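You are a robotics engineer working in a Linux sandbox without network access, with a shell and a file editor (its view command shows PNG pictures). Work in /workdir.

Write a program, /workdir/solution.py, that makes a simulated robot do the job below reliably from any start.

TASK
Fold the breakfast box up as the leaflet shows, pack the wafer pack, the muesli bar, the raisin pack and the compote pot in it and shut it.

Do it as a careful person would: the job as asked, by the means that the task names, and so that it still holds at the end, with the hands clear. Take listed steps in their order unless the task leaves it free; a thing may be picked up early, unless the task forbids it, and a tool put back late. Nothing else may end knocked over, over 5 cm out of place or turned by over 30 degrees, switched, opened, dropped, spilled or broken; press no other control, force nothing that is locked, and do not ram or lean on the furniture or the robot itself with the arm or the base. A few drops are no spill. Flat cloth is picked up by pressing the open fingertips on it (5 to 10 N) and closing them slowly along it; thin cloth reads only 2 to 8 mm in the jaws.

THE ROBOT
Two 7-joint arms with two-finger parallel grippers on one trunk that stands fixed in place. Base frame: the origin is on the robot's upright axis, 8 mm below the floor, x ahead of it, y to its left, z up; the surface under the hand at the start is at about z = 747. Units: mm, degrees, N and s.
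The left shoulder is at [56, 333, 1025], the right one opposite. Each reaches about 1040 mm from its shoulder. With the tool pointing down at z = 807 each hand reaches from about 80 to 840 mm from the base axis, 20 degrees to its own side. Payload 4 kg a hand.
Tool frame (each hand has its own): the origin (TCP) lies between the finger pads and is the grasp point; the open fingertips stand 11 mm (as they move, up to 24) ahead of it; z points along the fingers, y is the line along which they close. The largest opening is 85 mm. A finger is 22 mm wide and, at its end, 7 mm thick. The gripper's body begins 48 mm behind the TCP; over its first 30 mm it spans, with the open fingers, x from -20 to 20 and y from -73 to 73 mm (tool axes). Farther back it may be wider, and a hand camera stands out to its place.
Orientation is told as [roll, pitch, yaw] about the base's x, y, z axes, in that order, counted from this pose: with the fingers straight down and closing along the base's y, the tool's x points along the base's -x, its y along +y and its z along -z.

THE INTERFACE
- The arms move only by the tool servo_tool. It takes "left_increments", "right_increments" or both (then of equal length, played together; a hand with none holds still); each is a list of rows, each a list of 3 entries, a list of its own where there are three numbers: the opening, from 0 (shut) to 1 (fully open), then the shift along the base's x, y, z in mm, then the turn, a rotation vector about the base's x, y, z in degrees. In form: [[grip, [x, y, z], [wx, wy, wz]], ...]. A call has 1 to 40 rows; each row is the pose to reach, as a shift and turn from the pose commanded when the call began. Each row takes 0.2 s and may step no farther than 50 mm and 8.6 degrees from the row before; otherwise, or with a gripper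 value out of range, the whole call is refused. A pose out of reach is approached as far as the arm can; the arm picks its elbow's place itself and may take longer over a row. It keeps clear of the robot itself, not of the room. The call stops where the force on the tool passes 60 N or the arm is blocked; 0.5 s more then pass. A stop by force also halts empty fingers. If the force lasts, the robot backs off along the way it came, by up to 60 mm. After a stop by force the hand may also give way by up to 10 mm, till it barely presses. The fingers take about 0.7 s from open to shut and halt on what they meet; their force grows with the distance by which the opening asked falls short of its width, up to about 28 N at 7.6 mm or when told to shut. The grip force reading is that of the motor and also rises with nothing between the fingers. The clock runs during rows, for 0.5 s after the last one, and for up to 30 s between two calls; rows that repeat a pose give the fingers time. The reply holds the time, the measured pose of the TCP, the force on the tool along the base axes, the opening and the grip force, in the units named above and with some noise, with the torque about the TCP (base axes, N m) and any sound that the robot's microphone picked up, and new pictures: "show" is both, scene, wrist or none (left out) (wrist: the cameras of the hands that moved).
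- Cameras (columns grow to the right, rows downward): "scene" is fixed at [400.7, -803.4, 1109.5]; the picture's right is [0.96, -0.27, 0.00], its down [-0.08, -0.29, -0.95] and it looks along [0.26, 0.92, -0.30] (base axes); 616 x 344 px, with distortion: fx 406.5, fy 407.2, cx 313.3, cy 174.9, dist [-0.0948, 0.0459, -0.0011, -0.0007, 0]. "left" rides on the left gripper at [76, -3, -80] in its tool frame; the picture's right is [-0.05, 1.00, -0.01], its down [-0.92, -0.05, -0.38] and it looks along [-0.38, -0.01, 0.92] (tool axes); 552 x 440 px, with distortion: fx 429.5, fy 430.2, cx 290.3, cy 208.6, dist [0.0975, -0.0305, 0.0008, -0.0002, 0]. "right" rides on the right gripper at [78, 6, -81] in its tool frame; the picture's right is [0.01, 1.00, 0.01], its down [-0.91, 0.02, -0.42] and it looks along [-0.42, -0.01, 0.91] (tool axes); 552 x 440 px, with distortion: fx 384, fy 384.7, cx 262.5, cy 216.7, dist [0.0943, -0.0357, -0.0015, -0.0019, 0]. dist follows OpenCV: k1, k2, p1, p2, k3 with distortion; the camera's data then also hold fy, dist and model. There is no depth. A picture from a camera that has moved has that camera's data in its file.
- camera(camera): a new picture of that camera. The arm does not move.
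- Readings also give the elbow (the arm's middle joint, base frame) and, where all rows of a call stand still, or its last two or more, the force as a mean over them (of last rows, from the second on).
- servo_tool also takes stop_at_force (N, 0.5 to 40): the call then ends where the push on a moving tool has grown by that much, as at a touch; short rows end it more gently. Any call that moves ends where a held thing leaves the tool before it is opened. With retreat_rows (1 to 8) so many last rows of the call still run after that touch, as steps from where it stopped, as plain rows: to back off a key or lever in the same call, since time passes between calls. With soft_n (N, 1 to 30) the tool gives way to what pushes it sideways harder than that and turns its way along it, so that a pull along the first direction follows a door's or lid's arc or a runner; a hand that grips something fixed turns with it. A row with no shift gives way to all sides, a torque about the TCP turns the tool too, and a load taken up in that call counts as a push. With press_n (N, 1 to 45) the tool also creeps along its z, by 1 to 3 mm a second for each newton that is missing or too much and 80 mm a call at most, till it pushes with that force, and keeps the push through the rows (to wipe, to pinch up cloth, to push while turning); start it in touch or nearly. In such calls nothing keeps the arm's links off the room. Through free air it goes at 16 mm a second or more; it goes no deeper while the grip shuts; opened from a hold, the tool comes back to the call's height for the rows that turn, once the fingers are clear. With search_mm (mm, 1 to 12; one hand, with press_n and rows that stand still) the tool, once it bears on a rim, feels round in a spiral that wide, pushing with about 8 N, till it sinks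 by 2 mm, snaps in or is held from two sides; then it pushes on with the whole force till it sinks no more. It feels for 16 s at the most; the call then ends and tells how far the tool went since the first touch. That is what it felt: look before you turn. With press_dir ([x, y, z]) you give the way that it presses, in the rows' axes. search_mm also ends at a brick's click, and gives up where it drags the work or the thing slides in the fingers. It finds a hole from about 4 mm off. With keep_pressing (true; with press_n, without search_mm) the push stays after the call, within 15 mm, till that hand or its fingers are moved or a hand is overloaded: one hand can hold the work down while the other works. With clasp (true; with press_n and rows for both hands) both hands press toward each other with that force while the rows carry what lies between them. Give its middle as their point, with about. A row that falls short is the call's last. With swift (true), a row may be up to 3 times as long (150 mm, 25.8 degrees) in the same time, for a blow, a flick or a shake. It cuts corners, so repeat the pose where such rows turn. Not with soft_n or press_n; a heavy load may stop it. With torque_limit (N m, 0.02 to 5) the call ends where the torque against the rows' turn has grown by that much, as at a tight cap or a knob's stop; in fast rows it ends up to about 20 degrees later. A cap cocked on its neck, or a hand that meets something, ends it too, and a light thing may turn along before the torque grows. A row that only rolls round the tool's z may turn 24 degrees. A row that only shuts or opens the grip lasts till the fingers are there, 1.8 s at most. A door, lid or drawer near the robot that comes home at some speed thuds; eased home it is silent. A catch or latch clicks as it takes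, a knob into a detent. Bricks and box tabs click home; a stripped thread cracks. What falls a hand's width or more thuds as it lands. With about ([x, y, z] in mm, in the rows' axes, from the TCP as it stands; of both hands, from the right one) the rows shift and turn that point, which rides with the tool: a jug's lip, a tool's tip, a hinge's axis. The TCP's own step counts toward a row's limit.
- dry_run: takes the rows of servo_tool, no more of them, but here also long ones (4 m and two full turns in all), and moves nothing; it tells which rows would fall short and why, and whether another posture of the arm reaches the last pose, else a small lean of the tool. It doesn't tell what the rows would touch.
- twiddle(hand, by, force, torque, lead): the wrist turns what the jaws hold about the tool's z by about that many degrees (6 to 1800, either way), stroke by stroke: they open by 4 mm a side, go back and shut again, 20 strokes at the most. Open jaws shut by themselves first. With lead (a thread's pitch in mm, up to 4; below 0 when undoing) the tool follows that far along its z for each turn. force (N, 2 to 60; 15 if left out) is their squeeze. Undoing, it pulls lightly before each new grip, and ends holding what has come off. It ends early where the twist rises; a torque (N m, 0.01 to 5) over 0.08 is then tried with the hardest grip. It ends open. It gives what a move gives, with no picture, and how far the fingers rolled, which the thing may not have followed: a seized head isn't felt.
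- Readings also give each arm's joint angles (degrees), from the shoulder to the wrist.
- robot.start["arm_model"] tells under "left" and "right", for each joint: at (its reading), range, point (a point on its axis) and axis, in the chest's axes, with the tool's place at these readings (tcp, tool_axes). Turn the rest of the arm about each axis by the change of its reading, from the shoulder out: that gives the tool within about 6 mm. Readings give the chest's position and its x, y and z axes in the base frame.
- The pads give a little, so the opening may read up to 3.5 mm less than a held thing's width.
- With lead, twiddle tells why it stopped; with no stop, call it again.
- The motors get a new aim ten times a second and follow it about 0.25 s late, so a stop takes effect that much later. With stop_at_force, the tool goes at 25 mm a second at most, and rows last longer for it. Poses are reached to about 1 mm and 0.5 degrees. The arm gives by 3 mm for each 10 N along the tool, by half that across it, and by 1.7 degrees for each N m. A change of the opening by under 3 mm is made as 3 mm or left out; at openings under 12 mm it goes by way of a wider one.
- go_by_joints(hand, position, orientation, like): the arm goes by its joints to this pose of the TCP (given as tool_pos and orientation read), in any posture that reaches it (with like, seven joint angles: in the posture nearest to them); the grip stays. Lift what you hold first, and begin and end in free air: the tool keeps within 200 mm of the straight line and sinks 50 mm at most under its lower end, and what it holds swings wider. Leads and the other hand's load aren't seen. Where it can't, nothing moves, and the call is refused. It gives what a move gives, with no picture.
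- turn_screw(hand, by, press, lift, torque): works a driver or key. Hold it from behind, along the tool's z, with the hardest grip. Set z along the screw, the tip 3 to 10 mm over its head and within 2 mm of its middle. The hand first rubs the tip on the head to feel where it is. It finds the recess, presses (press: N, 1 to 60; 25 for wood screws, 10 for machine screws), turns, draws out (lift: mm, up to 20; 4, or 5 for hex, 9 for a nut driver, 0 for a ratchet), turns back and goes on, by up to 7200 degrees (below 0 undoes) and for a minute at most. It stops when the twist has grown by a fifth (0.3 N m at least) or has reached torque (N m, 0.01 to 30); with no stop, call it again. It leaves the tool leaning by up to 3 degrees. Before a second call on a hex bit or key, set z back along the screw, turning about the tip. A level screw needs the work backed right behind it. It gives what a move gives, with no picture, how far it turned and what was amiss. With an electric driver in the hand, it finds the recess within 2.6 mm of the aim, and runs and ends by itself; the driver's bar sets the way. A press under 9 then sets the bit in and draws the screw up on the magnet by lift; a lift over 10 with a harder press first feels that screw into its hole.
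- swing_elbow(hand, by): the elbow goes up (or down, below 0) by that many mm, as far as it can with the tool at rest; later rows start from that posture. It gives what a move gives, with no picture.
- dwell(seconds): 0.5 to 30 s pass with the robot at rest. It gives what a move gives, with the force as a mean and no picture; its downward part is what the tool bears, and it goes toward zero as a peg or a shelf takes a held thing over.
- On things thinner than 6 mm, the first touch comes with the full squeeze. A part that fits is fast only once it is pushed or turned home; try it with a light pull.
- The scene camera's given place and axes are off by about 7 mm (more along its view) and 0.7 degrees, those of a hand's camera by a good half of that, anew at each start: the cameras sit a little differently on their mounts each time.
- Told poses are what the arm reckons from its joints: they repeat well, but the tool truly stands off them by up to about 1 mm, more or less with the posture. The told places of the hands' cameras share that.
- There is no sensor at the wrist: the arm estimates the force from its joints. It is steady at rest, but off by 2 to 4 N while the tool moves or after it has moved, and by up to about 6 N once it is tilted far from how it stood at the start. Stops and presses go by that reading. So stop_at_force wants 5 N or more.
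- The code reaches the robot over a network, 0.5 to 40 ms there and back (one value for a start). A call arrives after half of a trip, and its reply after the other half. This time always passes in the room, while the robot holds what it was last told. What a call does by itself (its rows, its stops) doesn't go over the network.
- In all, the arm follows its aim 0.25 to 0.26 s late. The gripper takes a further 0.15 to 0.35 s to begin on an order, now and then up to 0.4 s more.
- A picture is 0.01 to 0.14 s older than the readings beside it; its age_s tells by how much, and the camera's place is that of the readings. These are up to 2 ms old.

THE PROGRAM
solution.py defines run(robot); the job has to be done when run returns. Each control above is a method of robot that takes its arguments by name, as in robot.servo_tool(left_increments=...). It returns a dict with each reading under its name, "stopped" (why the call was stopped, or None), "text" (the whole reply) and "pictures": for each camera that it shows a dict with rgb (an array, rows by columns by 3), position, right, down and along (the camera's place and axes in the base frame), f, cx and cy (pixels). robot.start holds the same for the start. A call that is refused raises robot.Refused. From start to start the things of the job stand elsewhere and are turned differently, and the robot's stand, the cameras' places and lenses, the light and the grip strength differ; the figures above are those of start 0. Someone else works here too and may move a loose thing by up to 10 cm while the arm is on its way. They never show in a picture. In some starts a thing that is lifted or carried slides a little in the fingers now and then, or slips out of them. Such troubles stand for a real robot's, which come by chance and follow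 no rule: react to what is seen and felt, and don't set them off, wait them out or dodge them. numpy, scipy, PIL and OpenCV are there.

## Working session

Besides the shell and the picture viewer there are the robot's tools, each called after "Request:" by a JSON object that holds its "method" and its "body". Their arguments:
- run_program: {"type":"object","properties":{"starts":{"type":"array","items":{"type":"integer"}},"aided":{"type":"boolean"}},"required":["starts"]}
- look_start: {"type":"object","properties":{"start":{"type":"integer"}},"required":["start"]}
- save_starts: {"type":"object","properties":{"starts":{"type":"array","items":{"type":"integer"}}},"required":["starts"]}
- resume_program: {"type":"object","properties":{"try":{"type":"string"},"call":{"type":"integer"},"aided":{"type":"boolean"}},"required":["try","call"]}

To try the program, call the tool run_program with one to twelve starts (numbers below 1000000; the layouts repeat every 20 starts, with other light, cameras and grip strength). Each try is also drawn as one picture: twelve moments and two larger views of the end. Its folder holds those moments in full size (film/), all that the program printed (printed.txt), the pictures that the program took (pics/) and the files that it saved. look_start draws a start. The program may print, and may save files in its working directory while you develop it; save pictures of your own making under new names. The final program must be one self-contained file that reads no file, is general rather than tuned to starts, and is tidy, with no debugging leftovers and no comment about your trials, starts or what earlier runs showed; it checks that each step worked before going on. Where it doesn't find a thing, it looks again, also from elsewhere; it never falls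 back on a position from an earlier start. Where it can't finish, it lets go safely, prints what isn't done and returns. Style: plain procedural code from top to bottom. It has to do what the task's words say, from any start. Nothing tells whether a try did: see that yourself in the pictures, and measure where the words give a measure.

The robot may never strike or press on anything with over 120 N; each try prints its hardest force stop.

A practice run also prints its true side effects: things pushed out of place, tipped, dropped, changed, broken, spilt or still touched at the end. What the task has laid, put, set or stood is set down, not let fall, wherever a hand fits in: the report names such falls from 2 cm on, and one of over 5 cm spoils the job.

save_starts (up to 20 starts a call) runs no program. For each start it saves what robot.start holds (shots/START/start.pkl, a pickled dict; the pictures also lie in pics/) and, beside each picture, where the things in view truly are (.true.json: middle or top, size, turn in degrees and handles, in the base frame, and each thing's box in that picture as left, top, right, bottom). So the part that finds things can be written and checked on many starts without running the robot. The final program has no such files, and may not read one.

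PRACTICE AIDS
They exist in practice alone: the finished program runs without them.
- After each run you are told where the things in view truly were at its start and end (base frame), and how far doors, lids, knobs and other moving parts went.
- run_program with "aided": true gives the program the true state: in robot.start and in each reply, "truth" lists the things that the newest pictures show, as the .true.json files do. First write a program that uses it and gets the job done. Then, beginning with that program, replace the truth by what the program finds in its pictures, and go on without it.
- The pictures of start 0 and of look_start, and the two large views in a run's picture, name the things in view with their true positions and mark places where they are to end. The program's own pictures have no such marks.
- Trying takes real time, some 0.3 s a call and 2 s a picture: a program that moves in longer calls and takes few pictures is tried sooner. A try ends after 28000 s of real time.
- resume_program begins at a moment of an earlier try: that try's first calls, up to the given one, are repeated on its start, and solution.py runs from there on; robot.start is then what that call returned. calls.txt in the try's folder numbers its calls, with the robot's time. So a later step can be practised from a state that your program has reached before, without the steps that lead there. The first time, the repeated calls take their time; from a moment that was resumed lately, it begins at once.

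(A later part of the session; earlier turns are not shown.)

```bash
cd /workdir && cat dev/core.py
```

```text
import itertools
import re

import numpy as np
import cv2
from scipy.spatial.transform import Rotation as Rot, Slerp

HANDS = ("left", "right")
DOWN = np.diag([-1.0, 1.0, -1.0])
JOINT_GIVE = 1e-6 * np.array([0.9, 0.85, 1.6, 1.35, 2.7, 2.5, 2.5])  # rad for each N mm
WRIST = 309.0  # from the wrist's centre to the TCP
U, V, W = np.eye(3)

# The blank in the box frame: panel -> (parent, the way out from its crease, the crease's place that way, outline).
PANELS = {
    "base": (None, U, 0, [(-96.5, -86.6), (96.5, -86.6), (96.5, 86.6), (-96.5, 86.6)]),
    "front wall": ("base", V, 86.6, [(-96.5, 86.6), (96.5, 86.6), (96.5, 139.6), (-96.5, 139.6)]),
    "wall top": ("front wall", V, 139.6, [(-92.5, 139.6), (92.5, 139.6), (92.5, 146.4), (-92.5, 146.4)]),
    "inner wall": ("wall top", V, 146.4, [(-92.5, 146.4), (92.5, 146.4), (90.7, 196.9), (-90.7, 196.9)]),
    "back wall": ("base", -V, 86.6, [(-96.5, -86.6), (96.5, -86.6), (96.5, -139.6), (-96.5, -139.6)]),
    "lid": ("back wall", -V, 139.6, [(-92.1, -139.6), (92.1, -139.6), (92.1, -302.6), (-92.1, -302.6)]),
    "flap": ("lid", -V, 302.6, [(-88, -302.6), (88, -302.6), (75.7, -347.4), (-75.7, -347.4)]),
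}
SIDES = {1: "far", -1: "near"}
ENDS = {1: "front", -1: "back"}
for s_, side_ in SIDES.items():
    PANELS[side_ + " side"] = ("base", s_ * U, 96.5, [(s_ * u_, v_) for u_, v_ in ((96.5, -83.2), (149.5, -83.2), (149.5, 83.2), (96.5, 83.2))])
    PANELS[side_ + " tab"] = ("inner wall", V, 196.9, [(s_ * u_, v_) for u_, v_ in ((35, 196.9), (70, 196.9), (69, 199.9), (36, 199.9))])
    PANELS[side_ + " wing"] = ("lid", s_ * U, 92.1, [(s_ * u_, v_) for u_, v_ in (
        (92.1, -145), (105, -150), (117, -160), (128, -176), (137.5, -195), (137.5, -278), (92.1, -296))])
    for t_, end_ in ENDS.items():
        PANELS[f"{side_} {end_} ear"] = (side_ + " side", t_ * V, 83.2, [(s_ * u_, t_ * v_) for u_, v_ in (
            (99, 83.2), (99, 143.1), (137.7, 143.1), (147.7, 123), (147.7, 83.2))])

# Food: name -> (usual length, width, height; hue of its colour against the table's tint, in degrees).
FOOD = {
    "wafer pack": ((101, 45.3, 22.5), 180),
    "muesli bar": ((105.5, 32.2, 18), 42),
    "compote pot": ((52.5, 52.5, 24), -33),
    "raisin pack": ((62, 42.1, 20.5), -69),
}
WAFERS, BAR, POT, RAISINS = FOOD
FLOOR = 3.0  # the card's thickness
MAP_CORNER, MAP_HALF, MAP_CELL = np.array([100.0, -760.0]), np.array([520.0, 760.0]), 2.0
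S = {}


def unit(v):
    v = np.asarray(v, float)
    return v / np.linalg.norm(v)


def rot(axis, degrees):
    return Rot.from_rotvec(unit(axis) * np.radians(degrees)).as_matrix()


def told_pose(reply, hand):
    axes = Rot.from_euler("xyz", reply[hand + "_orientation"], degrees=True).as_matrix() @ DOWN
    return np.array(reply[hand + "_tool_pos"], float), axes


def begin(robot):
    S.update(robot=robot, start=robot.start, last=robot.start, cmd={}, fix={h: np.zeros(6) for h in HANDS},
             grey={}, brown={}, angles={}, locked=[], food={}, held=None, table=742.0)
    for h in HANDS:
        S["cmd"][h] = (*told_pose(robot.start, h), min(85.0, robot.start[h + "_opening"]))


def resync(hand):
    S["cmd"][hand] = (*told_pose(S["last"], hand), S["cmd"][hand][2])


def between(a, b, t):
    turn = Rot.from_matrix(b[1] @ a[1].T).as_rotvec()
    return a[0] + (b[0] - a[0]) * t, Rot.from_rotvec(turn * t).as_matrix() @ a[1], a[2] + (b[2] - a[2]) * t


def split_up(paths, step, turn):
    """For each hand the rows from its commanded pose along its path, none longer than step (mm) or turn (degrees)."""
    rows, at = {h: [] for h in paths}, S["cmd"]
    for k in range(max(len(p) for p in paths.values())):
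        to = {h: p[min(k, len(p) - 1)] for h, p in paths.items()}
        n = 1
        for h in paths:
            angle = np.degrees(Rot.from_matrix(to[h][1] @ at[h][1].T).magnitude())
            n = max(n, int(np.ceil(np.linalg.norm(to[h][0] - at[h][0]) / step - 1e-6)), int(np.ceil(angle / turn - 1e-6)))
        for h in paths:
            rows[h] += [between(at[h], to[h], (i + 1) / n) for i in range(n)]
        at = to
    return rows


def move(paths, step=30.0, turn=7.0, hold=0, carrying=False, **options):
    """paths: hand -> (tcp, axes, opening mm), or a list of them; lists of equal length are played together.
    It goes on past rows that are out of reach and, unless carrying, past card that slides out of the fingers."""
    rows = split_up({h: (p if isinstance(p, list) else [p]) for h, p in paths.items()}, step, turn)
    rows = {h: r + r[-1:] * hold for h, r in rows.items()}
    for _ in range(12):
        call = {}
        for h in rows:
            p0, r0, _ = S["cmd"][h]
            call[h + "_increments"] = [
                [float(np.clip(g / 85.0, 0, 1)), (p - p0).tolist(), np.degrees(Rot.from_matrix(r @ r0.T).as_rotvec()).tolist()]
                for p, r, g in rows[h][:40]]
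        reply = S["last"] = S["robot"].servo_tool(**call, **options)
        short = re.findall(r"(left|right) hand out of reach.*?row (\d+)", reply["text"])
        ends = re.findall(r"row (\d+)", reply["stopped"])[:1] if reply["stopped"] else [row for _, row in short]
        done = max(map(int, ends), default=1 if reply["stopped"] else 40)
        S["cmd"].update({h: rows[h][:done][-1] for h in rows})
        for h in HANDS if reply["stopped"] else [h for h, _ in short]:
            resync(h)
        if reply["stopped"] and (carrying or "left the tool" not in reply["stopped"]):
            break
        rows = split_up({h: r[done - bool(reply["stopped"]):] for h, r in rows.items()}, step, turn)
        if not any(rows.values()):
            break
    return reply


def wait(seconds):
    S["last"] = S["robot"].dwell(seconds=seconds)
    return S["last"]


def tool_axes(z, x):
    z = unit(z)
    x = unit(np.asarray(x, float) - z * np.dot(x, z))
    return np.column_stack([x, np.cross(z, x), z])


def tip_reach(opening):
    """How far the fingertips stand ahead of the TCP."""
    return 11.0 - 44.0 + np.sqrt(57.5 ** 2 - (37.0 - (85.0 - opening) / 2) ** 2)


def project(pic, points):
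    axes = np.array([pic["right"], pic["down"], pic["along"]], float)
    c = (np.asarray(points, float) - np.asarray(pic["position"], float)) @ axes.T
    depth = np.maximum(c[..., 2], 1e-3)
    x, y = c[..., 0] / depth, c[..., 1] / depth
    k1, k2, p1, p2, k3 = pic.get("dist", np.zeros(5))
    r2 = np.minimum(x * x + y * y, 1.3)
    radial = 1 + r2 * (k1 + r2 * (k2 + r2 * k3))
    u = x * radial + 2 * p1 * x * y + p2 * (r2 + 2 * x * x)
    v = y * radial + p1 * (r2 + 2 * y * y) + 2 * p2 * x * y
    return np.stack([pic["f"] * u + pic["cx"], pic.get("fy", pic["f"]) * v + pic["cy"]], -1)


def arm_frames(hand, joints):
    """TCP, tool axes, joint points and joint axes (base frame) at these joint angles."""
    start = S["start"]
    model = start["arm_model"][hand]
    chest = np.array(start["chest axes"], float).T
    turn, shift = chest, np.array(start["chest position"], float)
    points, axes = [], []
    for at, point, axis, q in zip(model["at"], np.array(model["point"]), np.array(model["axis"]), joints):
        points.append(turn @ point + shift)
        axes.append(turn @ axis)
        step = rot(axis, q - at)
        shift = shift + turn @ (point - step @ point)
        turn = turn @ step
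    return turn @ np.array(model["tcp"]) + shift, turn @ np.array(model["tool_axes"]).T, np.array(points), np.array(axes)


def jacobian(tcp, points, axes):
    return np.vstack([np.cross(axes, tcp - points).T, axes.T])


def solve_arm(hand, pose, seed):
    """Joint angles near seed that reach the pose with some play in every joint, or None."""
    limits = np.array(S["start"]["arm_model"][hand]["range"], float) + [4, -4]
    limits[3, 0] = 14
    q = np.clip(np.array(seed, float), *limits.T)
    weight = np.array([1, 1, 1, 300, 300, 300.0])
    for _ in range(60):
        tcp, axes, points, joint_axes = arm_frames(hand, q)
        error = np.r_[pose[0] - tcp, Rot.from_matrix(pose[1] @ axes.T).as_rotvec()] * weight
        if np.linalg.norm(error) < 0.5:
            return q
        jac = jacobian(tcp, points, joint_axes) * weight[:, None]
        step = np.degrees(jac.T @ np.linalg.solve(jac @ jac.T + 200 * np.eye(6), error))
        q = np.clip(q + step * min(1, 20 / np.abs(step).max()), *limits.T)
    return None


def easy_posture(hand, pose):
    """An elbow-up posture that reaches the pose, with the wrist's last joint far from its ends."""
    side = 1 if hand == "left" else -1
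    shoulder = np.array(S["start"]["arm_model"][hand]["point"][1])
    wrist = pose[0] - WRIST * pose[1][:, 2] - shoulder
    heading = np.degrees(np.arctan2(wrist[1], wrist[0]))
    seed = np.array([-side * (heading + 12 * side), 35, 22 * side, 75, -12 * side, 72, 0.0])
    axes = arm_frames(hand, seed)[1]
    seed[6] = np.degrees(np.arctan2(pose[1][:, 0] @ axes[:, 1], pose[1][:, 0] @ axes[:, 0])) * side
    return solve_arm(hand, pose, seed)


def unwind(hand, pose):
    """Goes to pose by the joints, into an easy posture; where that is refused, the arm stays as it is."""
    angles = Rot.from_matrix(pose[1] @ DOWN).as_euler("xyz", degrees=True)
    try:
        S["last"] = S["robot"].go_by_joints(hand=hand, position=pose[0].tolist(), orientation=angles.tolist(), like=easy_posture(hand, pose).tolist())
    except S["robot"].Refused:
        return
    S["cmd"][hand] = (*pose[:2], S["cmd"][hand][2])


def pushing(hand, pose, force):
    """The pose to command so that the yielding arm stands at pose while its fingertips push with force."""
    joints = S["last"][hand + "_joint angles"]
    solved = solve_arm(hand, pose, joints)
    tcp, _, points, axes = arm_frames(hand, joints if solved is None else solved)
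    jac, along = jacobian(tcp, points, axes), pose[1][:, 2]
    load = np.r_[force, np.cross(along * tip_reach(pose[2]), force)]
    give = jac @ (JOINT_GIVE * (jac.T @ load)) + np.r_[0.31 * along * (along @ force), 9e-6 * load[3:]]
    return pose[0] + give[:3], Rot.from_rotvec(give[3:]).as_matrix() @ pose[1], pose[2]
```

```bash
cd /workdir && ./M --final && python3 - <<'E'
import ast,re,collections
src=open('solution.py').read()
t=ast.parse(src)
names=collections.Counter(n.id for n in ast.walk(t) if isinstance(n,ast.Name) and isinstance(n.ctx,ast.Load))
for n in t.body:
    if isinstance(n,(ast.FunctionDef,ast.ClassDef)) and not names[n.name]: print('unused',n.name)
    if isinstance(n,ast.Assign):
        for x in ast.walk(n.targets[0]):
            if isinstance(x,ast.Name) and not names[x.id]: print('unused const',x.id)
    if isinstance(n,(ast.Import,ast.ImportFrom)):
        for a in n.names:
            if not names[a.asname or a.name]: print('unused import',a.name)
import builtins
glob={n.name for n in t.body if isinstance(n,(ast.FunctionDef,ast.ClassDef))}|{x.id for n in t.body if isinstance(n,ast.Assign) for x in ast.walk(n.targets[0]) if isinstance(x,ast.Name)}|{a.asname or a.name for n in t.body if isinstance(n,(ast.Import,ast.ImportFrom)) for a in n.names}|set(dir(builtins))
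for f in t.body:
    if isinstance(f,ast.FunctionDef):
        st={x.id for x in ast.walk(f) if isinstance(x,ast.Name) and isinstance(x.ctx,ast.Store)}|{a.arg for x in ast.walk(f) if isinstance(x,ast.arguments) for a in x.args+x.kwonlyargs+([x.vararg] if x.vararg else [])+([x.kwarg] if x.kwarg else [])}|{x.name for x in ast.walk(f) if isinstance(x,(ast.FunctionDef,ast.ExceptHandler)) and x.name}
        ld={x.id for x in ast.walk(f) if isinstance(x,ast.Name) and isinstance(x.ctx,ast.Load)}
        if st-ld-{'_',f.name}: print(f.name,'unused',st-ld-{'_',f.name})
        if ld-st-glob: print(f.name,'UNDEF',ld-st-glob)
print(max(len(l) for l in src.split('\n')))
E
grep -n "truth\|open(\|pickle\|print(" solution.py
```

```text
unused import Slerp
unused run
164
962:def footprint(box, rectangles):
977:        overhang = (footprint((x, y, yaw), [(-108, 0, -300, 150)]) & ~S["inside"]).sum()
978:        return overhang + (footprint((x, y, yaw), [(0, 230, -300, 150)]) & behind).sum() + 2 * abs(x - 480)
1015:    S["busy"] = footprint(goal, [(-200, 200, -380, 230), (-70, 130, -480, 320)]) > 0
1017:        S["busy"] |= footprint(box, [(-165, 165, -310, 160), (-110, 110, -362, 215)]) > 0
1574:            print(f"Stopped: {trouble}. Not done: {', '.join(what for _, what in STEPS[number:])}.")
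1577:    print("The box is folded, packed and shut.")
```

```bash
cd /workdir && grep -n Slerp dev/{core,see,j1,j2,shim,x1,xs}.py; sed -i 's/import Rotation as Rot, Slerp/import Rotation as Rot/' dev/core.py && ./M --final && tail -60 solution.py
```

```text
dev/core.py:6:from scipy.spatial.transform import Rotation as Rot, Slerp
    strip = (cv2.dilate(mask, np.ones((19, 19))) - cv2.dilate(mask, np.ones((9, 9)))) * pic["open"] > 0.9
    counted = over_table(pic, np.argwhere(strip)[:, ::-1])
    return (card_map(pic)[strip][counted] > 0.6).sum() / max(counted.sum(), 1)


def is_shut():
    """Whether no card shows past the outline of a shut box, seen from the front and from the back."""
    S["angles"].update({"back wall": 88, "lid": 92, "flap": 88, "far back ear": 90, "near back ear": 90})
    S["locked"] = list(PANELS)
    pic = look_at_box(1, 0)
    stand_back(S["front"])
    return max(stands_out(pic), stands_out(look_from_behind(0, 50))) < 0.04


def shut_lid():
    if not lid_is_up():
        raise_lid()
    for _ in range(4):
        pressed_home = tuck_lid_in()
        wait(10)
        if is_shut() and pressed_home:
            return
    raise RuntimeError("the lid wouldn't stay shut")


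# ---------------------------------------------------------------- the job

STEPS = [
    (survey, "finding the box and the food"),
    (make_room, "making room"),
    (slide_blank, "drawing the box into reach"),
    (fold_sides_and_ears, "folding the sides and their ears"),
    (fold_front_wall, "folding and locking the front wall"),
    (fold_wings_and_flap, "folding the lid's wings and flap"),
    (raise_lid, "raising the back wall and the lid"),
    (pack_food, "packing the food"),
    (shut_lid, "shutting the box"),
]


def let_go():
    if S["held"]:
        put_by(S["held"])
    if "pinning" in S:
        lift_off(110)
    for hand in HANDS:
        release(hand)
    stand_back(*HANDS)


def run(robot):
    begin(robot)
    for number, (step, _) in enumerate(STEPS):
        try:
            step()
        except (RuntimeError, robot.Refused) as trouble:
            print(f"Stopped: {trouble}. Not done: {', '.join(what for _, what in STEPS[number:])}.")
            let_go()
            return
    print("The box is folded, packed and shut.")
```

Request:
{"method": "run_program", "body": {"starts": [200,201,202,203,204,205,206,207,208,209]}}

```text
start 200: the program ran to its end; ended at 183 s after 106 calls; force stops 0; side effects: none; picture: runs/066_start200/film.png
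truly, at the start (base frame, mm): breakfast box middle [575.0, 158.0, 749.0], turned 160.0 degrees; wafer pack middle [576.0, 552.0, 759.0], turned 95.0 degrees; breakfast box inside top [575.0, 156.0, 750.0], turned 160.0 degrees; muesli bar middle [598.0, -304.0, 756.0], turned -143.0 degrees; raisin pack middle [443.0, 451.0, 757.0], turned -25.0 degrees; compote pot middle [802.0, -235.0, 760.0], turned 172.0 degrees; breakfast box lid middle [499.0, -50.0, 749.0], turned to 0.0 degrees (shut 90.0, open 0.0); breakfast box right lid wing middle [392.0, -15.0, 749.0], turned to 0.0 degrees (shut 90.0, open 0.0); breakfast box lid flap middle [464.0, -147.0, 749.0], turned to 0.0 degrees (shut 90.0, open 0.0); breakfast box back wall middle [536.0, 51.0, 749.0], turned to -0.0 degrees (shut 90.0, open 0.0); breakfast box right back ear middle [421.0, 94.0, 749.0], turned to 0.0 degrees (shut 90.0, open 0.0); breakfast box left lid wing middle [604.0, -92.0, 749.0], turned to 0.0 degrees (shut 90.0, open 0.0); breakfast box left back ear middle [652.0, 10.0, 749.0], turned to 0.0 degrees (shut 90.0, open 0.0); breakfast box right front ear middle [498.0, 306.0, 749.0], turned to -0.0 degrees (shut 90.0, open 0.0); breakfast box right side middle [459.0, 200.0, 749.0], turned to 0.0 degrees (shut 90.0, open 0.0); breakfast box front wall middle [614.0, 264.0, 749.0], turned to -0.0 degrees (shut 90.0, open 0.0)
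truly, at the end (base frame, mm): breakfast box middle [576.0, 158.0, 749.0], turned 160.0 degrees; wafer pack middle [576.0, 552.0, 759.0], turned 95.0 degrees; breakfast box inside top [575.0, 156.0, 751.0], turned 160.0 degrees; muesli bar middle [598.0, -304.0, 756.0], turned -143.0 degrees; raisin pack middle [443.0, 451.0, 757.0], turned -25.0 degrees; compote pot middle [802.0, -235.0, 760.0], turned 172.0 degrees; short divider middle [614.0, -560.0, 771.0], turned 4.0 degrees; long divider middle [617.0, -599.0, 771.0], turned 4.0 degrees; breakfast box right front ear middle [499.0, 306.0, 749.0], turned to 0.0 degrees (shut 90.0, open 0.0); short divider middle [619.0, -637.0, 771.0], turned 4.0 degrees; divider holder middle [619.0, -637.0, 755.0], turned -86.0 degrees; long divider middle [622.0, -676.0, 771.0], turned 4.0 degrees; breakfast box inner wall middle [635.0, 320.0, 749.0], turned to -0.0 degrees (shut 90.0, open 0.0); breakfast box wall top middle [625.0, 292.0, 749.0], turned to -0.0 degrees (shut 90.0, open 0.0); breakfast box front wall middle [615.0, 264.0, 749.0], turned to 0.0 degrees (shut 90.0, open 0.0); short divider middle [625.0, -714.0, 771.0], turned 4.0 degrees
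truly, parts that move: breakfast box lid turns from 90 (shut) to 0 (open) degrees: 0 at the start, 0 to 0 on the way, -0 at the end; breakfast box right lid wing turns from 90 (shut) to 0 (open) degrees: 0 at the start, 0 to 0 on the way, 0 at the end; breakfast box lid flap turns from 90 (shut) to 0 (open) degrees: 0 at the start, 0 to 0 on the way, 0 at the end; breakfast box back wall turns from 90 (shut) to 0 (open) degrees: -0 at the start, -0 to -0 on the way, 0 at the end; breakfast box right back ear turns from 90 (shut) to 0 (open) degrees: 0 at the start, 0 to 0 on the way, 0 at the end; breakfast box left lid wing turns from 90 (shut) to 0 (open) degrees: 0 at the start, 0 to 0 on the way, 0 at the end; breakfast box left back ear turns from 90 (shut) to 0 (open) degrees: 0 at the start, 0 to 0 on the way, 0 at the end; breakfast box right front ear turns from 90 (shut) to 0 (open) degrees: -0 at the start, -0 to -0 on the way, 0 at the end
Stopped: the compote pot wasn't found. Not done: finding the box and the food, making room, drawing the box into reach, folding the sides and their ears, folding and locking the front wall, folding the lid's wings and flap, raising the back wall and the lid, packing the food, shutting the box.

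start 201: the program ran to its end; ended at 1083 s after 622 calls; force stops 0; side effects: none; picture: runs/066_start201/film.png
truly, at the start (base frame, mm): breakfast box middle [554.0, 64.0, 745.0], turned 177.0 degrees; wafer pack middle [448.0, 437.0, 755.0], turned 170.0 degrees; breakfast box inside top [554.0, 62.0, 746.0], turned 177.0 degrees; muesli bar middle [472.0, 309.0, 753.0], turned 39.0 degrees; raisin pack middle [430.0, -298.0, 753.0], turned 115.0 degrees; compote pot middle [550.0, -362.0, 755.0], turned -54.0 degrees; breakfast box wall top middle [560.0, 207.0, 745.0], turned to -0.0 degrees (shut 90.0, open 0.0); breakfast box front wall middle [559.0, 177.0, 745.0], turned to -0.0 degrees (shut 90.0, open 0.0); breakfast box inner wall middle [562.0, 236.0, 745.0], turned to -0.0 degrees (shut 90.0, open 0.0); breakfast box right front ear middle [436.0, 182.0, 745.0], turned to -0.0 degrees (shut 90.0, open 0.0); breakfast box right side middle [431.0, 69.0, 745.0], turned to 0.0 degrees (shut 90.0, open 0.0); breakfast box left front ear middle [682.0, 171.0, 745.0], turned to -0.0 degrees (shut 90.0, open 0.0); breakfast box right lid wing middle [432.0, -156.0, 745.0], turned to 0.0 degrees (shut 90.0, open 0.0); breakfast box right back ear middle [426.0, -43.0, 745.0], turned to 0.0 degrees (shut 90.0, open 0.0); breakfast box lid middle [544.0, -157.0, 745.0], turned to 0.0 degrees (shut 90.0, open 0.0); breakfast box left side middle [677.0, 58.0, 745.0], turned to 0.0 degrees (shut 90.0, open 0.0)
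truly, at the end (base frame, mm): breakfast box middle [469.0, 104.0, 745.0], turned -180.0 degrees; short divider middle [581.0, -534.0, 769.0], turned -3.0 degrees; long divider middle [579.0, -577.0, 769.0], turned -3.0 degrees; short divider middle [577.0, -620.0, 769.0], turned -3.0 degrees; divider holder middle [577.0, -620.0, 752.0], turned -93.0 degrees; long divider middle [574.0, -664.0, 769.0], turned -3.0 degrees; breakfast box wall top middle [468.0, 187.0, 798.0], turned to 89.5 degrees (shut 90.0, open 0.0); breakfast box front wall middle [468.0, 190.0, 772.0], turned to 89.5 degrees (shut 90.0, open 0.0); breakfast box inner wall middle [468.0, 183.0, 772.0], turned to 89.7 degrees (shut 90.0, open 0.0); breakfast box lid flap middle [468.0, 179.0, 774.0], turned to 87.7 degrees (shut 90.0, open 0.0)
truly, parts that move: breakfast box wall top turns from 90 (shut) to 0 (open) degrees: -0 at the start, -0.1 to 106.5 on the way, 89.5 at the end; breakfast box front wall turns from 90 (shut) to 0 (open) degrees: -0 at the start, -0 to 90.8 on the way, 89.5 at the end; breakfast box inner wall turns from 90 (shut) to 0 (open) degrees: -0 at the start, -0 to 107.2 on the way, 89.7 at the end; breakfast box right front ear turns from 90 (shut) to 0 (open) degrees: -0 at the start, -46.7 to 146.6 on the way, 89.6 at the end; breakfast box right side turns from 90 (shut) to 0 (open) degrees: 0 at the start, 0 to 151.5 on the way, 89.3 at the end; breakfast box left front ear turns from 90 (shut) to 0 (open) degrees: -0 at the start, -27.9 to 146.5 on the way, 89.6 at the end; breakfast box right lid wing turns from 90 (shut) to 0 (open) degrees: 0 at the start, 0 to 165.3 on the way, 95.3 at the end; breakfast box right back ear turns from 90 (shut) to 0 (open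) degrees: 0 at the start, -46.6 to 146.6 on the way, 89.5 at the end
The box is folded, packed and shut.

start 202: the program ran to its end; ended at 1090 s after 605 calls; force stops 0; side effects: none; picture: runs/066_start202/film.png
truly, at the start (base frame, mm): breakfast box middle [620.0, -56.0, 733.0], turned 1.0 degrees; wafer pack middle [460.0, 357.0, 743.0], turned 81.0 degrees; breakfast box inside top [620.0, -55.0, 735.0], turned 1.0 degrees; muesli bar middle [647.0, 379.0, 742.0], turned -144.0 degrees; raisin pack middle [463.0, -277.0, 741.0], turned 13.0 degrees; compote pot middle [804.0, -280.0, 743.0], turned -136.0 degrees; breakfast box left lid wing middle [502.0, 165.0, 733.0], turned to 0.0 degrees (shut 90.0, open 0.0); breakfast box left front ear middle [500.0, -172.0, 733.0], turned to -0.0 degrees (shut 90.0, open 0.0); breakfast box lid middle [615.0, 165.0, 733.0], turned to 0.0 degrees (shut 90.0, open 0.0); breakfast box left back ear middle [495.0, 53.0, 733.0], turned to 0.0 degrees (shut 90.0, open 0.0); breakfast box lid flap middle [613.0, 268.0, 733.0], turned to 0.0 degrees (shut 90.0, open 0.0); breakfast box inner wall middle [624.0, -229.0, 733.0], turned to -0.0 degrees (shut 90.0, open 0.0); breakfast box wall top middle [624.0, -200.0, 733.0], turned to -0.0 degrees (shut 90.0, open 0.0); breakfast box back wall middle [618.0, 57.0, 733.0], turned to -0.0 degrees (shut 90.0, open 0.0); breakfast box front wall middle [623.0, -170.0, 733.0], turned to -0.0 degrees (shut 90.0, open 0.0); breakfast box left side middle [497.0, -59.0, 733.0], turned to 0.0 degrees (shut 90.0, open 0.0)
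truly, at the end (base frame, mm): breakfast box middle [503.0, -102.0, 733.0], turned -1.0 degrees; short divider middle [649.0, -655.0, 755.0], turned 7.0 degrees; breakfast box wall top middle [501.0, -186.0, 787.0], turned to 85.5 degrees (shut 90.0, open 0.0); long divider middle [653.0, -694.0, 755.0], turned 7.0 degrees; breakfast box front wall middle [501.0, -189.0, 760.0], turned to 89.5 degrees (shut 90.0, open 0.0); breakfast box inner wall middle [502.0, -182.0, 761.0], turned to 93.7 degrees (shut 90.0, open 0.0); breakfast box right front ear middle [569.0, -187.0, 760.0], turned to 89.6 degrees (shut 90.0, open 0.0); short divider middle [658.0, -733.0, 755.0], turned 7.0 degrees; divider holder middle [658.0, -733.0, 740.0], turned -83.0 degrees; long divider middle [662.0, -771.0, 755.0], turned 7.0 degrees
truly, parts that move: breakfast box left lid wing turns from 90 (shut) to 0 (open) degrees: 0 at the start, 0 to 166.7 on the way, 96.1 at the end; breakfast box left front ear turns from 90 (shut) to 0 (open) degrees: -0 at the start, -30.4 to 146.2 on the way, 89.6 at the end; breakfast box lid turns from 90 (shut) to 0 (open) degrees: 0 at the start, -1.5 to 92.8 on the way, 92.8 at the end; breakfast box left back ear turns from 90 (shut) to 0 (open) degrees: 0 at the start, -30.3 to 146.6 on the way, 89.6 at the end; breakfast box lid flap turns from 90 (shut) to 0 (open) degrees: 0 at the start, 0 to 113.6 on the way, 87 at the end; breakfast box inner wall turns from 90 (shut) to 0 (open) degrees: -0 at the start, -0 to 107.8 on the way, 93.7 at the end; breakfast box wall top turns from 90 (shut) to 0 (open) degrees: -0 at the start, -0.1 to 107.9 on the way, 85.5 at the end; breakfast box back wall turns from 90 (shut) to 0 (open) degrees: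 -0 at the start, -0 to 90.5 on the way, 87.7 at the end
The box is folded, packed and shut.

start 203: the program ran to its end; ended at 981 s after 548 calls; force stops 0; side effects: none; picture: runs/066_start203/film.png
truly, at the start (base frame, mm): breakfast box middle [610.0, 12.0, 738.0], turned 175.0 degrees; wafer pack middle [527.0, 334.0, 747.0], turned 56.0 degrees; breakfast box inside top [610.0, 10.0, 739.0], turned 175.0 degrees; muesli bar middle [707.0, 378.0, 746.0], turned -127.0 degrees; raisin pack middle [609.0, -487.0, 746.0], turned 120.0 degrees; compote pot middle [736.0, -391.0, 749.0], turned 65.0 degrees; breakfast box right lid wing middle [477.0, -201.0, 738.0], turned to 0.0 degrees (shut 90.0, open 0.0); breakfast box lid flap middle [579.0, -312.0, 738.0], turned to 0.0 degrees (shut 90.0, open 0.0); breakfast box lid middle [589.0, -209.0, 738.0], turned to 0.0 degrees (shut 90.0, open 0.0); breakfast box right front ear middle [498.0, 135.0, 738.0], turned to -0.0 degrees (shut 90.0, open 0.0); breakfast box right back ear middle [477.0, -89.0, 738.0], turned to 0.0 degrees (shut 90.0, open 0.0); breakfast box right side middle [487.0, 23.0, 738.0], turned to 0.0 degrees (shut 90.0, open 0.0); breakfast box back wall middle [599.0, -101.0, 738.0], turned to -0.0 degrees (shut 90.0, open 0.0); breakfast box left lid wing middle [701.0, -223.0, 738.0], turned to 0.0 degrees (shut 90.0, open 0.0); breakfast box wall top middle [623.0, 154.0, 738.0], turned to -0.0 degrees (shut 90.0, open 0.0); breakfast box inner wall middle [626.0, 183.0, 738.0], turned to -0.0 degrees (shut 90.0, open 0.0)
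truly, at the end (base frame, mm): breakfast box middle [529.0, 100.0, 738.0], turned -179.0 degrees; short divider middle [578.0, -655.0, 760.0], turned -3.0 degrees; long divider middle [575.0, -694.0, 760.0], turned -3.0 degrees; short divider middle [573.0, -733.0, 760.0], turned -3.0 degrees; breakfast box wall top middle [528.0, 184.0, 791.0], turned to 88.3 degrees (shut 90.0, open 0.0); divider holder middle [573.0, -733.0, 744.0], turned -93.0 degrees; breakfast box front wall middle [528.0, 187.0, 765.0], turned to 89.5 degrees (shut 90.0, open 0.0); breakfast box inner wall middle [528.0, 180.0, 765.0], turned to 90.9 degrees (shut 90.0, open 0.0); long divider middle [571.0, -773.0, 760.0], turned -3.0 degrees; breakfast box lid flap middle [528.0, 175.0, 766.0], turned to 87.0 degrees (shut 90.0, open 0.0); breakfast box left front ear middle [595.0, 184.0, 765.0], turned to 89.6 degrees (shut 90.0, open 0.0)
truly, parts that move: breakfast box right lid wing turns from 90 (shut) to 0 (open) degrees: 0 at the start, 0 to 165.3 on the way, 95.4 at the end; breakfast box lid flap turns from 90 (shut) to 0 (open) degrees: 0 at the start, 0 to 118.4 on the way, 87 at the end; breakfast box lid turns from 90 (shut) to 0 (open) degrees: 0 at the start, -1.4 to 92.9 on the way, 92.9 at the end; breakfast box right front ear turns from 90 (shut) to 0 (open) degrees: -0 at the start, -35.6 to 146.5 on the way, 89.6 at the end; breakfast box right back ear turns from 90 (shut) to 0 (open) degrees: 0 at the start, -35.5 to 148.3 on the way, 89.5 at the end; breakfast box right side turns from 90 (shut) to 0 (open) degrees: 0 at the start, 0 to 148.7 on the way, 89.9 at the end; breakfast box back wall turns from 90 (shut) to 0 (open) degrees: -0 at the start, -0.2 to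 90.5 on the way, 88 at the end; breakfast box left lid wing turns from 90 (shut) to 0 (open) degrees: 0 at the start, 0 to 169.4 on the way, 97.8 at the end
The box is folded, packed and shut.

start 204: the program ran to its end; ended at 1129 s after 659 calls; force stops 0; side effects: none; picture: runs/066_start204/film.png
truly, at the start (base frame, mm): breakfast box middle [564.0, 110.0, 734.0], turned -173.0 degrees; wafer pack middle [786.0, 323.0, 743.0], turned 166.0 degrees; breakfast box inside top [564.0, 109.0, 735.0], turned -173.0 degrees; muesli bar middle [497.0, 424.0, 742.0], turned 99.0 degrees; raisin pack middle [747.0, -250.0, 743.0], turned 143.0 degrees; compote pot middle [473.0, -277.0, 744.0], turned 95.0 degrees; breakfast box inner wall middle [542.0, 281.0, 734.0], turned to -0.0 degrees (shut 90.0, open 0.0); breakfast box right front ear middle [428.0, 207.0, 734.0], turned to -0.0 degrees (shut 90.0, open 0.0); breakfast box wall top middle [546.0, 252.0, 734.0], turned to -0.0 degrees (shut 90.0, open 0.0); breakfast box front wall middle [550.0, 223.0, 734.0], turned to -0.0 degrees (shut 90.0, open 0.0); breakfast box right lid wing middle [480.0, -127.0, 734.0], turned to 0.0 degrees (shut 90.0, open 0.0); breakfast box right back ear middle [456.0, -17.0, 734.0], turned to 0.0 degrees (shut 90.0, open 0.0); breakfast box right side middle [442.0, 95.0, 734.0], turned to 0.0 degrees (shut 90.0, open 0.0); breakfast box lid middle [591.0, -109.0, 734.0], turned to 0.0 degrees (shut 90.0, open 0.0); breakfast box left front ear middle [672.0, 237.0, 734.0], turned to -0.0 degrees (shut 90.0, open 0.0); breakfast box lid flap middle [604.0, -212.0, 734.0], turned to 0.0 degrees (shut 90.0, open 0.0)
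truly, at the end (base frame, mm): breakfast box middle [519.0, 105.0, 734.0], turned -177.0 degrees; short divider middle [646.0, -601.0, 755.0], turned 3.0 degrees; long divider middle [648.0, -638.0, 755.0], turned 3.0 degrees; short divider middle [650.0, -674.0, 755.0], turned 3.0 degrees; breakfast box wall top middle [515.0, 188.0, 787.0], turned to 89.8 degrees (shut 90.0, open 0.0); divider holder middle [650.0, -674.0, 740.0], turned -87.0 degrees; breakfast box front wall middle [515.0, 191.0, 761.0], turned to 89.5 degrees (shut 90.0, open 0.0); long divider middle [652.0, -711.0, 755.0], turned 3.0 degrees; breakfast box inner wall middle [515.0, 184.0, 761.0], turned to 89.4 degrees (shut 90.0, open 0.0); breakfast box lid flap middle [515.0, 180.0, 763.0], turned to 88.0 degrees (shut 90.0, open 0.0); short divider middle [654.0, -748.0, 755.0], turned 3.0 degrees
truly, parts that move: breakfast box inner wall turns from 90 (shut) to 0 (open) degrees: -0 at the start, -0 to 106.8 on the way, 89.4 at the end; breakfast box right front ear turns from 90 (shut) to 0 (open) degrees: -0 at the start, -41.6 to 145.5 on the way, 89.6 at the end; breakfast box wall top turns from 90 (shut) to 0 (open) degrees: -0 at the start, -0.1 to 105.7 on the way, 89.8 at the end; breakfast box front wall turns from 90 (shut) to 0 (open) degrees: -0 at the start, -0 to 90.5 on the way, 89.5 at the end; breakfast box right lid wing turns from 90 (shut) to 0 (open) degrees: 0 at the start, 0 to 165.2 on the way, 95.4 at the end; breakfast box right back ear turns from 90 (shut) to 0 (open) degrees: 0 at the start, -41.6 to 146.9 on the way, 89.5 at the end; breakfast box right side turns from 90 (shut) to 0 (open) degrees: 0 at the start, 0 to 150.2 on the way, 89.3 at the end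; breakfast box lid turns from 90 (shut) to 0 (open) degrees: 0 at the start, -1.4 to 91.9 on the way, 91.9 at the end
The box is folded, packed and shut.

start 205: the program ran to its end; ended at 1166 s after 657 calls; force stops 0; side effects: none; picture: runs/066_start205/film.png
truly, at the start (base frame, mm): breakfast box middle [601.0, 32.0, 744.0], turned 159.0 degrees; wafer pack middle [579.0, 322.0, 753.0], turned 95.0 degrees; breakfast box inside top [600.0, 31.0, 745.0], turned 159.0 degrees; muesli bar middle [743.0, 436.0, 751.0], turned 122.0 degrees; raisin pack middle [696.0, -392.0, 752.0], turned -64.0 degrees; compote pot middle [743.0, -196.0, 755.0], turned 85.0 degrees; breakfast box right front ear middle [526.0, 181.0, 744.0], turned to -0.0 degrees (shut 90.0, open 0.0); breakfast box lid middle [522.0, -174.0, 744.0], turned to 0.0 degrees (shut 90.0, open 0.0); breakfast box inner wall middle [662.0, 193.0, 744.0], turned to -0.0 degrees (shut 90.0, open 0.0); breakfast box lid flap middle [485.0, -271.0, 744.0], turned to 0.0 degrees (shut 90.0, open 0.0); breakfast box wall top middle [652.0, 166.0, 744.0], turned to -0.0 degrees (shut 90.0, open 0.0); breakfast box right lid wing middle [415.0, -137.0, 744.0], turned to 0.0 degrees (shut 90.0, open 0.0); breakfast box left lid wing middle [626.0, -218.0, 744.0], turned to 0.0 degrees (shut 90.0, open 0.0); breakfast box front wall middle [641.0, 138.0, 744.0], turned to -0.0 degrees (shut 90.0, open 0.0); breakfast box back wall middle [560.0, -73.0, 744.0], turned to -0.0 degrees (shut 90.0, open 0.0); breakfast box right back ear middle [446.0, -29.0, 744.0], turned to 0.0 degrees (shut 90.0, open 0.0)
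truly, at the end (base frame, mm): breakfast box middle [527.0, 104.0, 744.0], turned -179.0 degrees; short divider middle [663.0, -664.0, 765.0], turned 4.0 degrees; breakfast box wall top middle [526.0, 187.0, 797.0], turned to 89.2 degrees (shut 90.0, open 0.0); breakfast box front wall middle [526.0, 191.0, 771.0], turned to 89.5 degrees (shut 90.0, open 0.0); long divider middle [665.0, -702.0, 765.0], turned 4.0 degrees; breakfast box lid flap middle [526.0, 179.0, 773.0], turned to 87.5 degrees (shut 90.0, open 0.0); short divider middle [668.0, -741.0, 765.0], turned 4.0 degrees; divider holder middle [668.0, -741.0, 750.0], turned -86.0 degrees
truly, parts that move: breakfast box right front ear turns from 90 (shut) to 0 (open) degrees: -0 at the start, -37.1 to 148.6 on the way, 89.6 at the end; breakfast box lid turns from 90 (shut) to 0 (open) degrees: 0 at the start, 0 to 92.4 on the way, 92.4 at the end; breakfast box inner wall turns from 90 (shut) to 0 (open) degrees: -0 at the start, -0.3 to 108.2 on the way, 90 at the end; breakfast box lid flap turns from 90 (shut) to 0 (open) degrees: 0 at the start, 0 to 112.7 on the way, 87.5 at the end; breakfast box wall top turns from 90 (shut) to 0 (open) degrees: -0 at the start, -0.1 to 107.2 on the way, 89.2 at the end; breakfast box right lid wing turns from 90 (shut) to 0 (open) degrees: 0 at the start, 0 to 164.5 on the way, 95.2 at the end; breakfast box left lid wing turns from 90 (shut) to 0 (open) degrees: 0 at the start, 0 to 170.2 on the way, 98.6 at the end; breakfast box front wall turns from 90 (shut) to 0 (open) degrees: -0 at the start, -0 to 91.2 on the way, 89.5 at the end
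The box is folded, packed and shut.

start 206: the program ran to its end; ended at 951 s after 534 calls; force stops 0; side effects: none; picture: runs/066_start206/film.png
truly, at the start (base frame, mm): breakfast box middle [523.0, -23.0, 733.0], turned -166.0 degrees; wafer pack middle [486.0, 345.0, 743.0], turned 139.0 degrees; breakfast box inside top [523.0, -25.0, 735.0], turned -166.0 degrees; muesli bar middle [717.0, 319.0, 740.0], turned -93.0 degrees; raisin pack middle [751.0, -417.0, 742.0], turned -19.0 degrees; compote pot middle [536.0, -438.0, 744.0], turned -125.0 degrees; breakfast box lid middle [575.0, -238.0, 733.0], turned to 0.0 degrees (shut 90.0, open 0.0); breakfast box lid flap middle [599.0, -339.0, 733.0], turned to 0.0 degrees (shut 90.0, open 0.0); breakfast box right lid wing middle [466.0, -268.0, 733.0], turned to 0.0 degrees (shut 90.0, open 0.0); breakfast box inner wall middle [482.0, 145.0, 733.0], turned to -0.0 degrees (shut 90.0, open 0.0); breakfast box wall top middle [489.0, 116.0, 733.0], turned to -0.0 degrees (shut 90.0, open 0.0); breakfast box back wall middle [550.0, -133.0, 733.0], turned to -0.0 degrees (shut 90.0, open 0.0); breakfast box left lid wing middle [685.0, -215.0, 733.0], turned to 0.0 degrees (shut 90.0, open 0.0); breakfast box front wall middle [496.0, 87.0, 733.0], turned to -0.0 degrees (shut 90.0, open 0.0); breakfast box right back ear middle [430.0, -162.0, 733.0], turned to 0.0 degrees (shut 90.0, open 0.0); breakfast box left front ear middle [616.0, 115.0, 733.0], turned to -0.0 degrees (shut 90.0, open 0.0)
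truly, at the end (base frame, mm): breakfast box middle [467.0, 94.0, 733.0], turned -177.0 degrees; short divider middle [481.0, -655.0, 755.0], turned -4.0 degrees; long divider middle [478.0, -694.0, 755.0], turned -4.0 degrees; short divider middle [475.0, -733.0, 755.0], turned -4.0 degrees; divider holder middle [475.0, -733.0, 739.0], turned -94.0 degrees; breakfast box wall top middle [464.0, 177.0, 786.0], turned to 86.0 degrees (shut 90.0, open 0.0); breakfast box front wall middle [464.0, 180.0, 760.0], turned to 89.5 degrees (shut 90.0, open 0.0); breakfast box inner wall middle [464.0, 173.0, 761.0], turned to 93.2 degrees (shut 90.0, open 0.0); breakfast box lid flap middle [464.0, 169.0, 763.0], turned to 87.1 degrees (shut 90.0, open 0.0)
truly, parts that move: breakfast box lid turns from 90 (shut) to 0 (open) degrees: 0 at the start, 0 to 92.7 on the way, 92.7 at the end; breakfast box lid flap turns from 90 (shut) to 0 (open) degrees: 0 at the start, 0 to 109.2 on the way, 87.1 at the end; breakfast box right lid wing turns from 90 (shut) to 0 (open) degrees: 0 at the start, 0 to 165.7 on the way, 95.7 at the end; breakfast box inner wall turns from 90 (shut) to 0 (open) degrees: -0 at the start, -0 to 108.1 on the way, 93.2 at the end; breakfast box wall top turns from 90 (shut) to 0 (open) degrees: -0 at the start, -0.1 to 102 on the way, 86 at the end; breakfast box back wall turns from 90 (shut) to 0 (open) degrees: -0 at the start, -0.1 to 90.5 on the way, 87.7 at the end; breakfast box left lid wing turns from 90 (shut) to 0 (open) degrees: 0 at the start, 0 to 170.4 on the way, 98.3 at the end; breakfast box front wall turns from 90 (shut) to 0 (open) degrees: -0 at the start, -0 to 90.5 on the way, 89.5 at the end
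The box is folded, packed and shut.

start 207: the program ran to its end; ended at 1068 s after 609 calls; force stops 0; side effects: none; picture: runs/066_start207/film.png
truly, at the start (base frame, mm): breakfast box middle [570.0, 115.0, 740.0], turned 145.0 degrees; wafer pack middle [710.0, 443.0, 749.0], turned 47.0 degrees; breakfast box inside top [569.0, 114.0, 741.0], turned 145.0 degrees; muesli bar middle [528.0, 461.0, 747.0], turned 162.0 degrees; raisin pack middle [525.0, -370.0, 748.0], turned -114.0 degrees; compote pot middle [546.0, -288.0, 751.0], turned 125.0 degrees; breakfast box right front ear middle [534.0, 278.0, 740.0], turned to -0.0 degrees (shut 90.0, open 0.0); breakfast box lid middle [442.0, -66.0, 740.0], turned to -0.0 degrees (shut 90.0, open 0.0); breakfast box right side middle [469.0, 186.0, 740.0], turned to 0.0 degrees (shut 90.0, open 0.0); breakfast box lid flap middle [383.0, -150.0, 740.0], turned to 0.0 degrees (shut 90.0, open 0.0); breakfast box left lid wing middle [533.0, -133.0, 740.0], turned to 0.0 degrees (shut 90.0, open 0.0); breakfast box back wall middle [505.0, 23.0, 740.0], turned to -0.0 degrees (shut 90.0, open 0.0); breakfast box right lid wing middle [348.0, -4.0, 740.0], turned to 0.0 degrees (shut 90.0, open 0.0); breakfast box front wall middle [635.0, 208.0, 740.0], turned to -0.0 degrees (shut 90.0, open 0.0); breakfast box left back ear middle [606.0, -47.0, 740.0], turned to 0.0 degrees (shut 90.0, open 0.0); breakfast box wall top middle [652.0, 232.0, 740.0], turned to -0.0 degrees (shut 90.0, open 0.0)
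truly, at the end (base frame, mm): breakfast box middle [505.0, 111.0, 740.0], turned 178.0 degrees; short divider middle [576.0, -649.0, 761.0], turned -3.0 degrees; long divider middle [574.0, -687.0, 761.0], turned -3.0 degrees; short divider middle [573.0, -725.0, 761.0], turned -3.0 degrees; breakfast box wall top middle [508.0, 195.0, 793.0], turned to 89.2 degrees (shut 90.0, open 0.0); divider holder middle [573.0, -725.0, 746.0], turned -93.0 degrees; breakfast box front wall middle [508.0, 198.0, 766.0], turned to 89.5 degrees (shut 90.0, open 0.0); breakfast box inner wall middle [507.0, 191.0, 767.0], turned to 90.0 degrees (shut 90.0, open 0.0); breakfast box lid flap middle [507.0, 187.0, 770.0], turned to 88.9 degrees (shut 90.0, open 0.0); long divider middle [571.0, -763.0, 761.0], turned -3.0 degrees; breakfast box left front ear middle [575.0, 193.0, 767.0], turned to 89.6 degrees (shut 90.0, open 0.0); short divider middle [569.0, -801.0, 761.0], turned -3.0 degrees
truly, parts that move: breakfast box right front ear turns from 90 (shut) to 0 (open) degrees: -0 at the start, -36.1 to 144.5 on the way, 89.6 at the end; breakfast box lid turns from 90 (shut) to 0 (open) degrees: -0 at the start, -1.5 to 91.1 on the way, 91.1 at the end; breakfast box right side turns from 90 (shut) to 0 (open) degrees: 0 at the start, 0 to 148.8 on the way, 89.3 at the end; breakfast box lid flap turns from 90 (shut) to 0 (open) degrees: 0 at the start, 0 to 118.7 on the way, 88.9 at the end; breakfast box left lid wing turns from 90 (shut) to 0 (open) degrees: 0 at the start, 0 to 170.1 on the way, 97.7 at the end; breakfast box back wall turns from 90 (shut) to 0 (open) degrees: -0 at the start, -0 to 90.5 on the way, 89.2 at the end; breakfast box right lid wing turns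 from 90 (shut) to 0 (open) degrees: 0 at the start, 0 to 165.4 on the way, 95.5 at the end; breakfast box front wall turns from 90 (shut) to 0 (open) degrees: -0 at the start, -0 to 90.6 on the way, 89.5 at the end
The box is folded, packed and shut.

start 208: the program ran to its end; ended at 1063 s after 589 calls; force stops 0; side effects: none; picture: runs/066_start208/film.png
truly, at the start (base frame, mm): breakfast box middle [460.0, 101.0, 739.0], turned 166.0 degrees; wafer pack middle [468.0, 391.0, 749.0], turned 146.0 degrees; breakfast box inside top [460.0, 99.0, 740.0], turned 166.0 degrees; muesli bar middle [541.0, -393.0, 747.0], turned 86.0 degrees; raisin pack middle [617.0, 295.0, 748.0], turned -25.0 degrees; compote pot middle [368.0, -451.0, 749.0], turned 131.0 degrees; breakfast box lid middle [408.0, -114.0, 739.0], turned to 0.0 degrees (shut 90.0, open 0.0); breakfast box left lid wing middle [517.0, -144.0, 739.0], turned to 0.0 degrees (shut 90.0, open 0.0); breakfast box right front ear middle [368.0, 239.0, 739.0], turned to -0.0 degrees (shut 90.0, open 0.0); breakfast box front wall middle [487.0, 211.0, 739.0], turned to -0.0 degrees (shut 90.0, open 0.0); breakfast box lid flap middle [383.0, -215.0, 739.0], turned to 0.0 degrees (shut 90.0, open 0.0); breakfast box wall top middle [494.0, 240.0, 739.0], turned to -0.0 degrees (shut 90.0, open 0.0); breakfast box right side middle [341.0, 130.0, 739.0], turned to 0.0 degrees (shut 90.0, open 0.0); breakfast box inner wall middle [501.0, 268.0, 739.0], turned to -0.0 degrees (shut 90.0, open 0.0); breakfast box back wall middle [434.0, -9.0, 739.0], turned to -0.0 degrees (shut 90.0, open 0.0); breakfast box right lid wing middle [298.0, -91.0, 739.0], turned to 0.0 degrees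 (shut 90.0, open 0.0)
truly, at the end (base frame, mm): breakfast box middle [459.0, 103.0, 739.0], turned 179.0 degrees; short divider middle [456.0, -635.0, 761.0], turned -2.0 degrees; long divider middle [439.0, -675.0, 761.0], turned -2.0 degrees; short divider middle [453.0, -714.0, 761.0], turned -2.0 degrees; divider holder middle [453.0, -714.0, 745.0], turned -92.0 degrees; long divider middle [436.0, -753.0, 761.0], turned -2.0 degrees; breakfast box wall top middle [460.0, 187.0, 792.0], turned to 86.2 degrees (shut 90.0, open 0.0); breakfast box front wall middle [460.0, 190.0, 765.0], turned to 89.5 degrees (shut 90.0, open 0.0); breakfast box inner wall middle [460.0, 183.0, 766.0], turned to 93.0 degrees (shut 90.0, open 0.0); breakfast box lid flap middle [460.0, 179.0, 768.0], turned to 88.4 degrees (shut 90.0, open 0.0); short divider middle [435.0, -789.0, 761.0], turned -2.0 degrees
truly, parts that move: breakfast box lid turns from 90 (shut) to 0 (open) degrees: 0 at the start, -1.4 to 91.6 on the way, 91.6 at the end; breakfast box left lid wing turns from 90 (shut) to 0 (open) degrees: 0 at the start, 0 to 168.8 on the way, 97.5 at the end; breakfast box right front ear turns from 90 (shut) to 0 (open) degrees: -0 at the start, -40.8 to 145.4 on the way, 89.6 at the end; breakfast box front wall turns from 90 (shut) to 0 (open) degrees: -0 at the start, -0 to 90.5 on the way, 89.5 at the end; breakfast box lid flap turns from 90 (shut) to 0 (open) degrees: 0 at the start, 0 to 112.6 on the way, 88.4 at the end; breakfast box wall top turns from 90 (shut) to 0 (open) degrees: -0 at the start, -0.1 to 102.4 on the way, 86.2 at the end; breakfast box right side turns from 90 (shut) to 0 (open) degrees: 0 at the start, 0 to 150 on the way, 89.3 at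 the end; breakfast box inner wall turns from 90 (shut) to 0 (open) degrees: -0 at the start, -0 to 108.1 on the way, 93 at the end
The box is folded, packed and shut.

start 209: the program ran to its end; ended at 1028 s after 585 calls; force stops 0; side effects: none; picture: runs/066_start209/film.png
truly, at the start (base frame, mm): breakfast box middle [581.0, -32.0, 734.0], turned 171.0 degrees; wafer pack middle [525.0, -425.0, 744.0], turned 8.0 degrees; breakfast box inside top [580.0, -33.0, 735.0], turned 171.0 degrees; muesli bar middle [376.0, 203.0, 741.0], turned 89.0 degrees; raisin pack middle [657.0, 442.0, 743.0], turned 28.0 degrees; compote pot middle [362.0, -101.0, 743.0], turned 54.0 degrees; breakfast box lid middle [547.0, -250.0, 734.0], turned to 0.0 degrees (shut 90.0, open 0.0); breakfast box right lid wing middle [436.0, -237.0, 734.0], turned to 0.0 degrees (shut 90.0, open 0.0); breakfast box back wall middle [564.0, -144.0, 734.0], turned to -0.0 degrees (shut 90.0, open 0.0); breakfast box inner wall middle [607.0, 139.0, 734.0], turned to -0.0 degrees (shut 90.0, open 0.0); breakfast box right back ear middle [442.0, -124.0, 734.0], turned to 0.0 degrees (shut 90.0, open 0.0); breakfast box lid flap middle [532.0, -353.0, 734.0], turned to 0.0 degrees (shut 90.0, open 0.0); breakfast box wall top middle [602.0, 110.0, 734.0], turned to -0.0 degrees (shut 90.0, open 0.0); breakfast box left lid wing middle [658.0, -271.0, 734.0], turned to 0.0 degrees (shut 90.0, open 0.0); breakfast box right front ear middle [476.0, 98.0, 734.0], turned to -0.0 degrees (shut 90.0, open 0.0); breakfast box front wall middle [598.0, 80.0, 734.0], turned to -0.0 degrees (shut 90.0, open 0.0)
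truly, at the end (base frame, mm): breakfast box middle [466.0, 106.0, 734.0], turned -179.0 degrees; short divider middle [603.0, -609.0, 757.0], turned -24.0 degrees; long divider middle [587.0, -646.0, 757.0], turned -24.0 degrees; short divider middle [570.0, -683.0, 757.0], turned -24.0 degrees; divider holder middle [570.0, -683.0, 741.0], turned -114.0 degrees; long divider middle [553.0, -721.0, 757.0], turned -24.0 degrees; breakfast box wall top middle [464.0, 190.0, 787.0], turned to 89.0 degrees (shut 90.0, open 0.0); breakfast box front wall middle [464.0, 193.0, 761.0], turned to 89.5 degrees (shut 90.0, open 0.0); breakfast box inner wall middle [464.0, 186.0, 761.0], turned to 90.3 degrees (shut 90.0, open 0.0); breakfast box lid flap middle [464.0, 181.0, 763.0], turned to 86.8 degrees (shut 90.0, open 0.0)
truly, parts that move: breakfast box lid turns from 90 (shut) to 0 (open) degrees: 0 at the start, -1.5 to 92.9 on the way, 92.9 at the end; breakfast box right lid wing turns from 90 (shut) to 0 (open) degrees: 0 at the start, 0 to 164.4 on the way, 95.1 at the end; breakfast box back wall turns from 90 (shut) to 0 (open) degrees: -0 at the start, -0 to 90.5 on the way, 87.7 at the end; breakfast box inner wall turns from 90 (shut) to 0 (open) degrees: -0 at the start, -0 to 106.7 on the way, 90.3 at the end; breakfast box right back ear turns from 90 (shut) to 0 (open) degrees: 0 at the start, -37.6 to 147 on the way, 89.5 at the end; breakfast box lid flap turns from 90 (shut) to 0 (open) degrees: 0 at the start, 0 to 111.2 on the way, 86.8 at the end; breakfast box wall top turns from 90 (shut) to 0 (open) degrees: -0 at the start, -0.1 to 104.7 on the way, 89 at the end; breakfast box left lid wing turns from 90 (shut) to 0 (open) degrees: 0 at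 the start, 0 to 170.9 on the way, 98.8 at the end
The box is folded, packed and shut.
```

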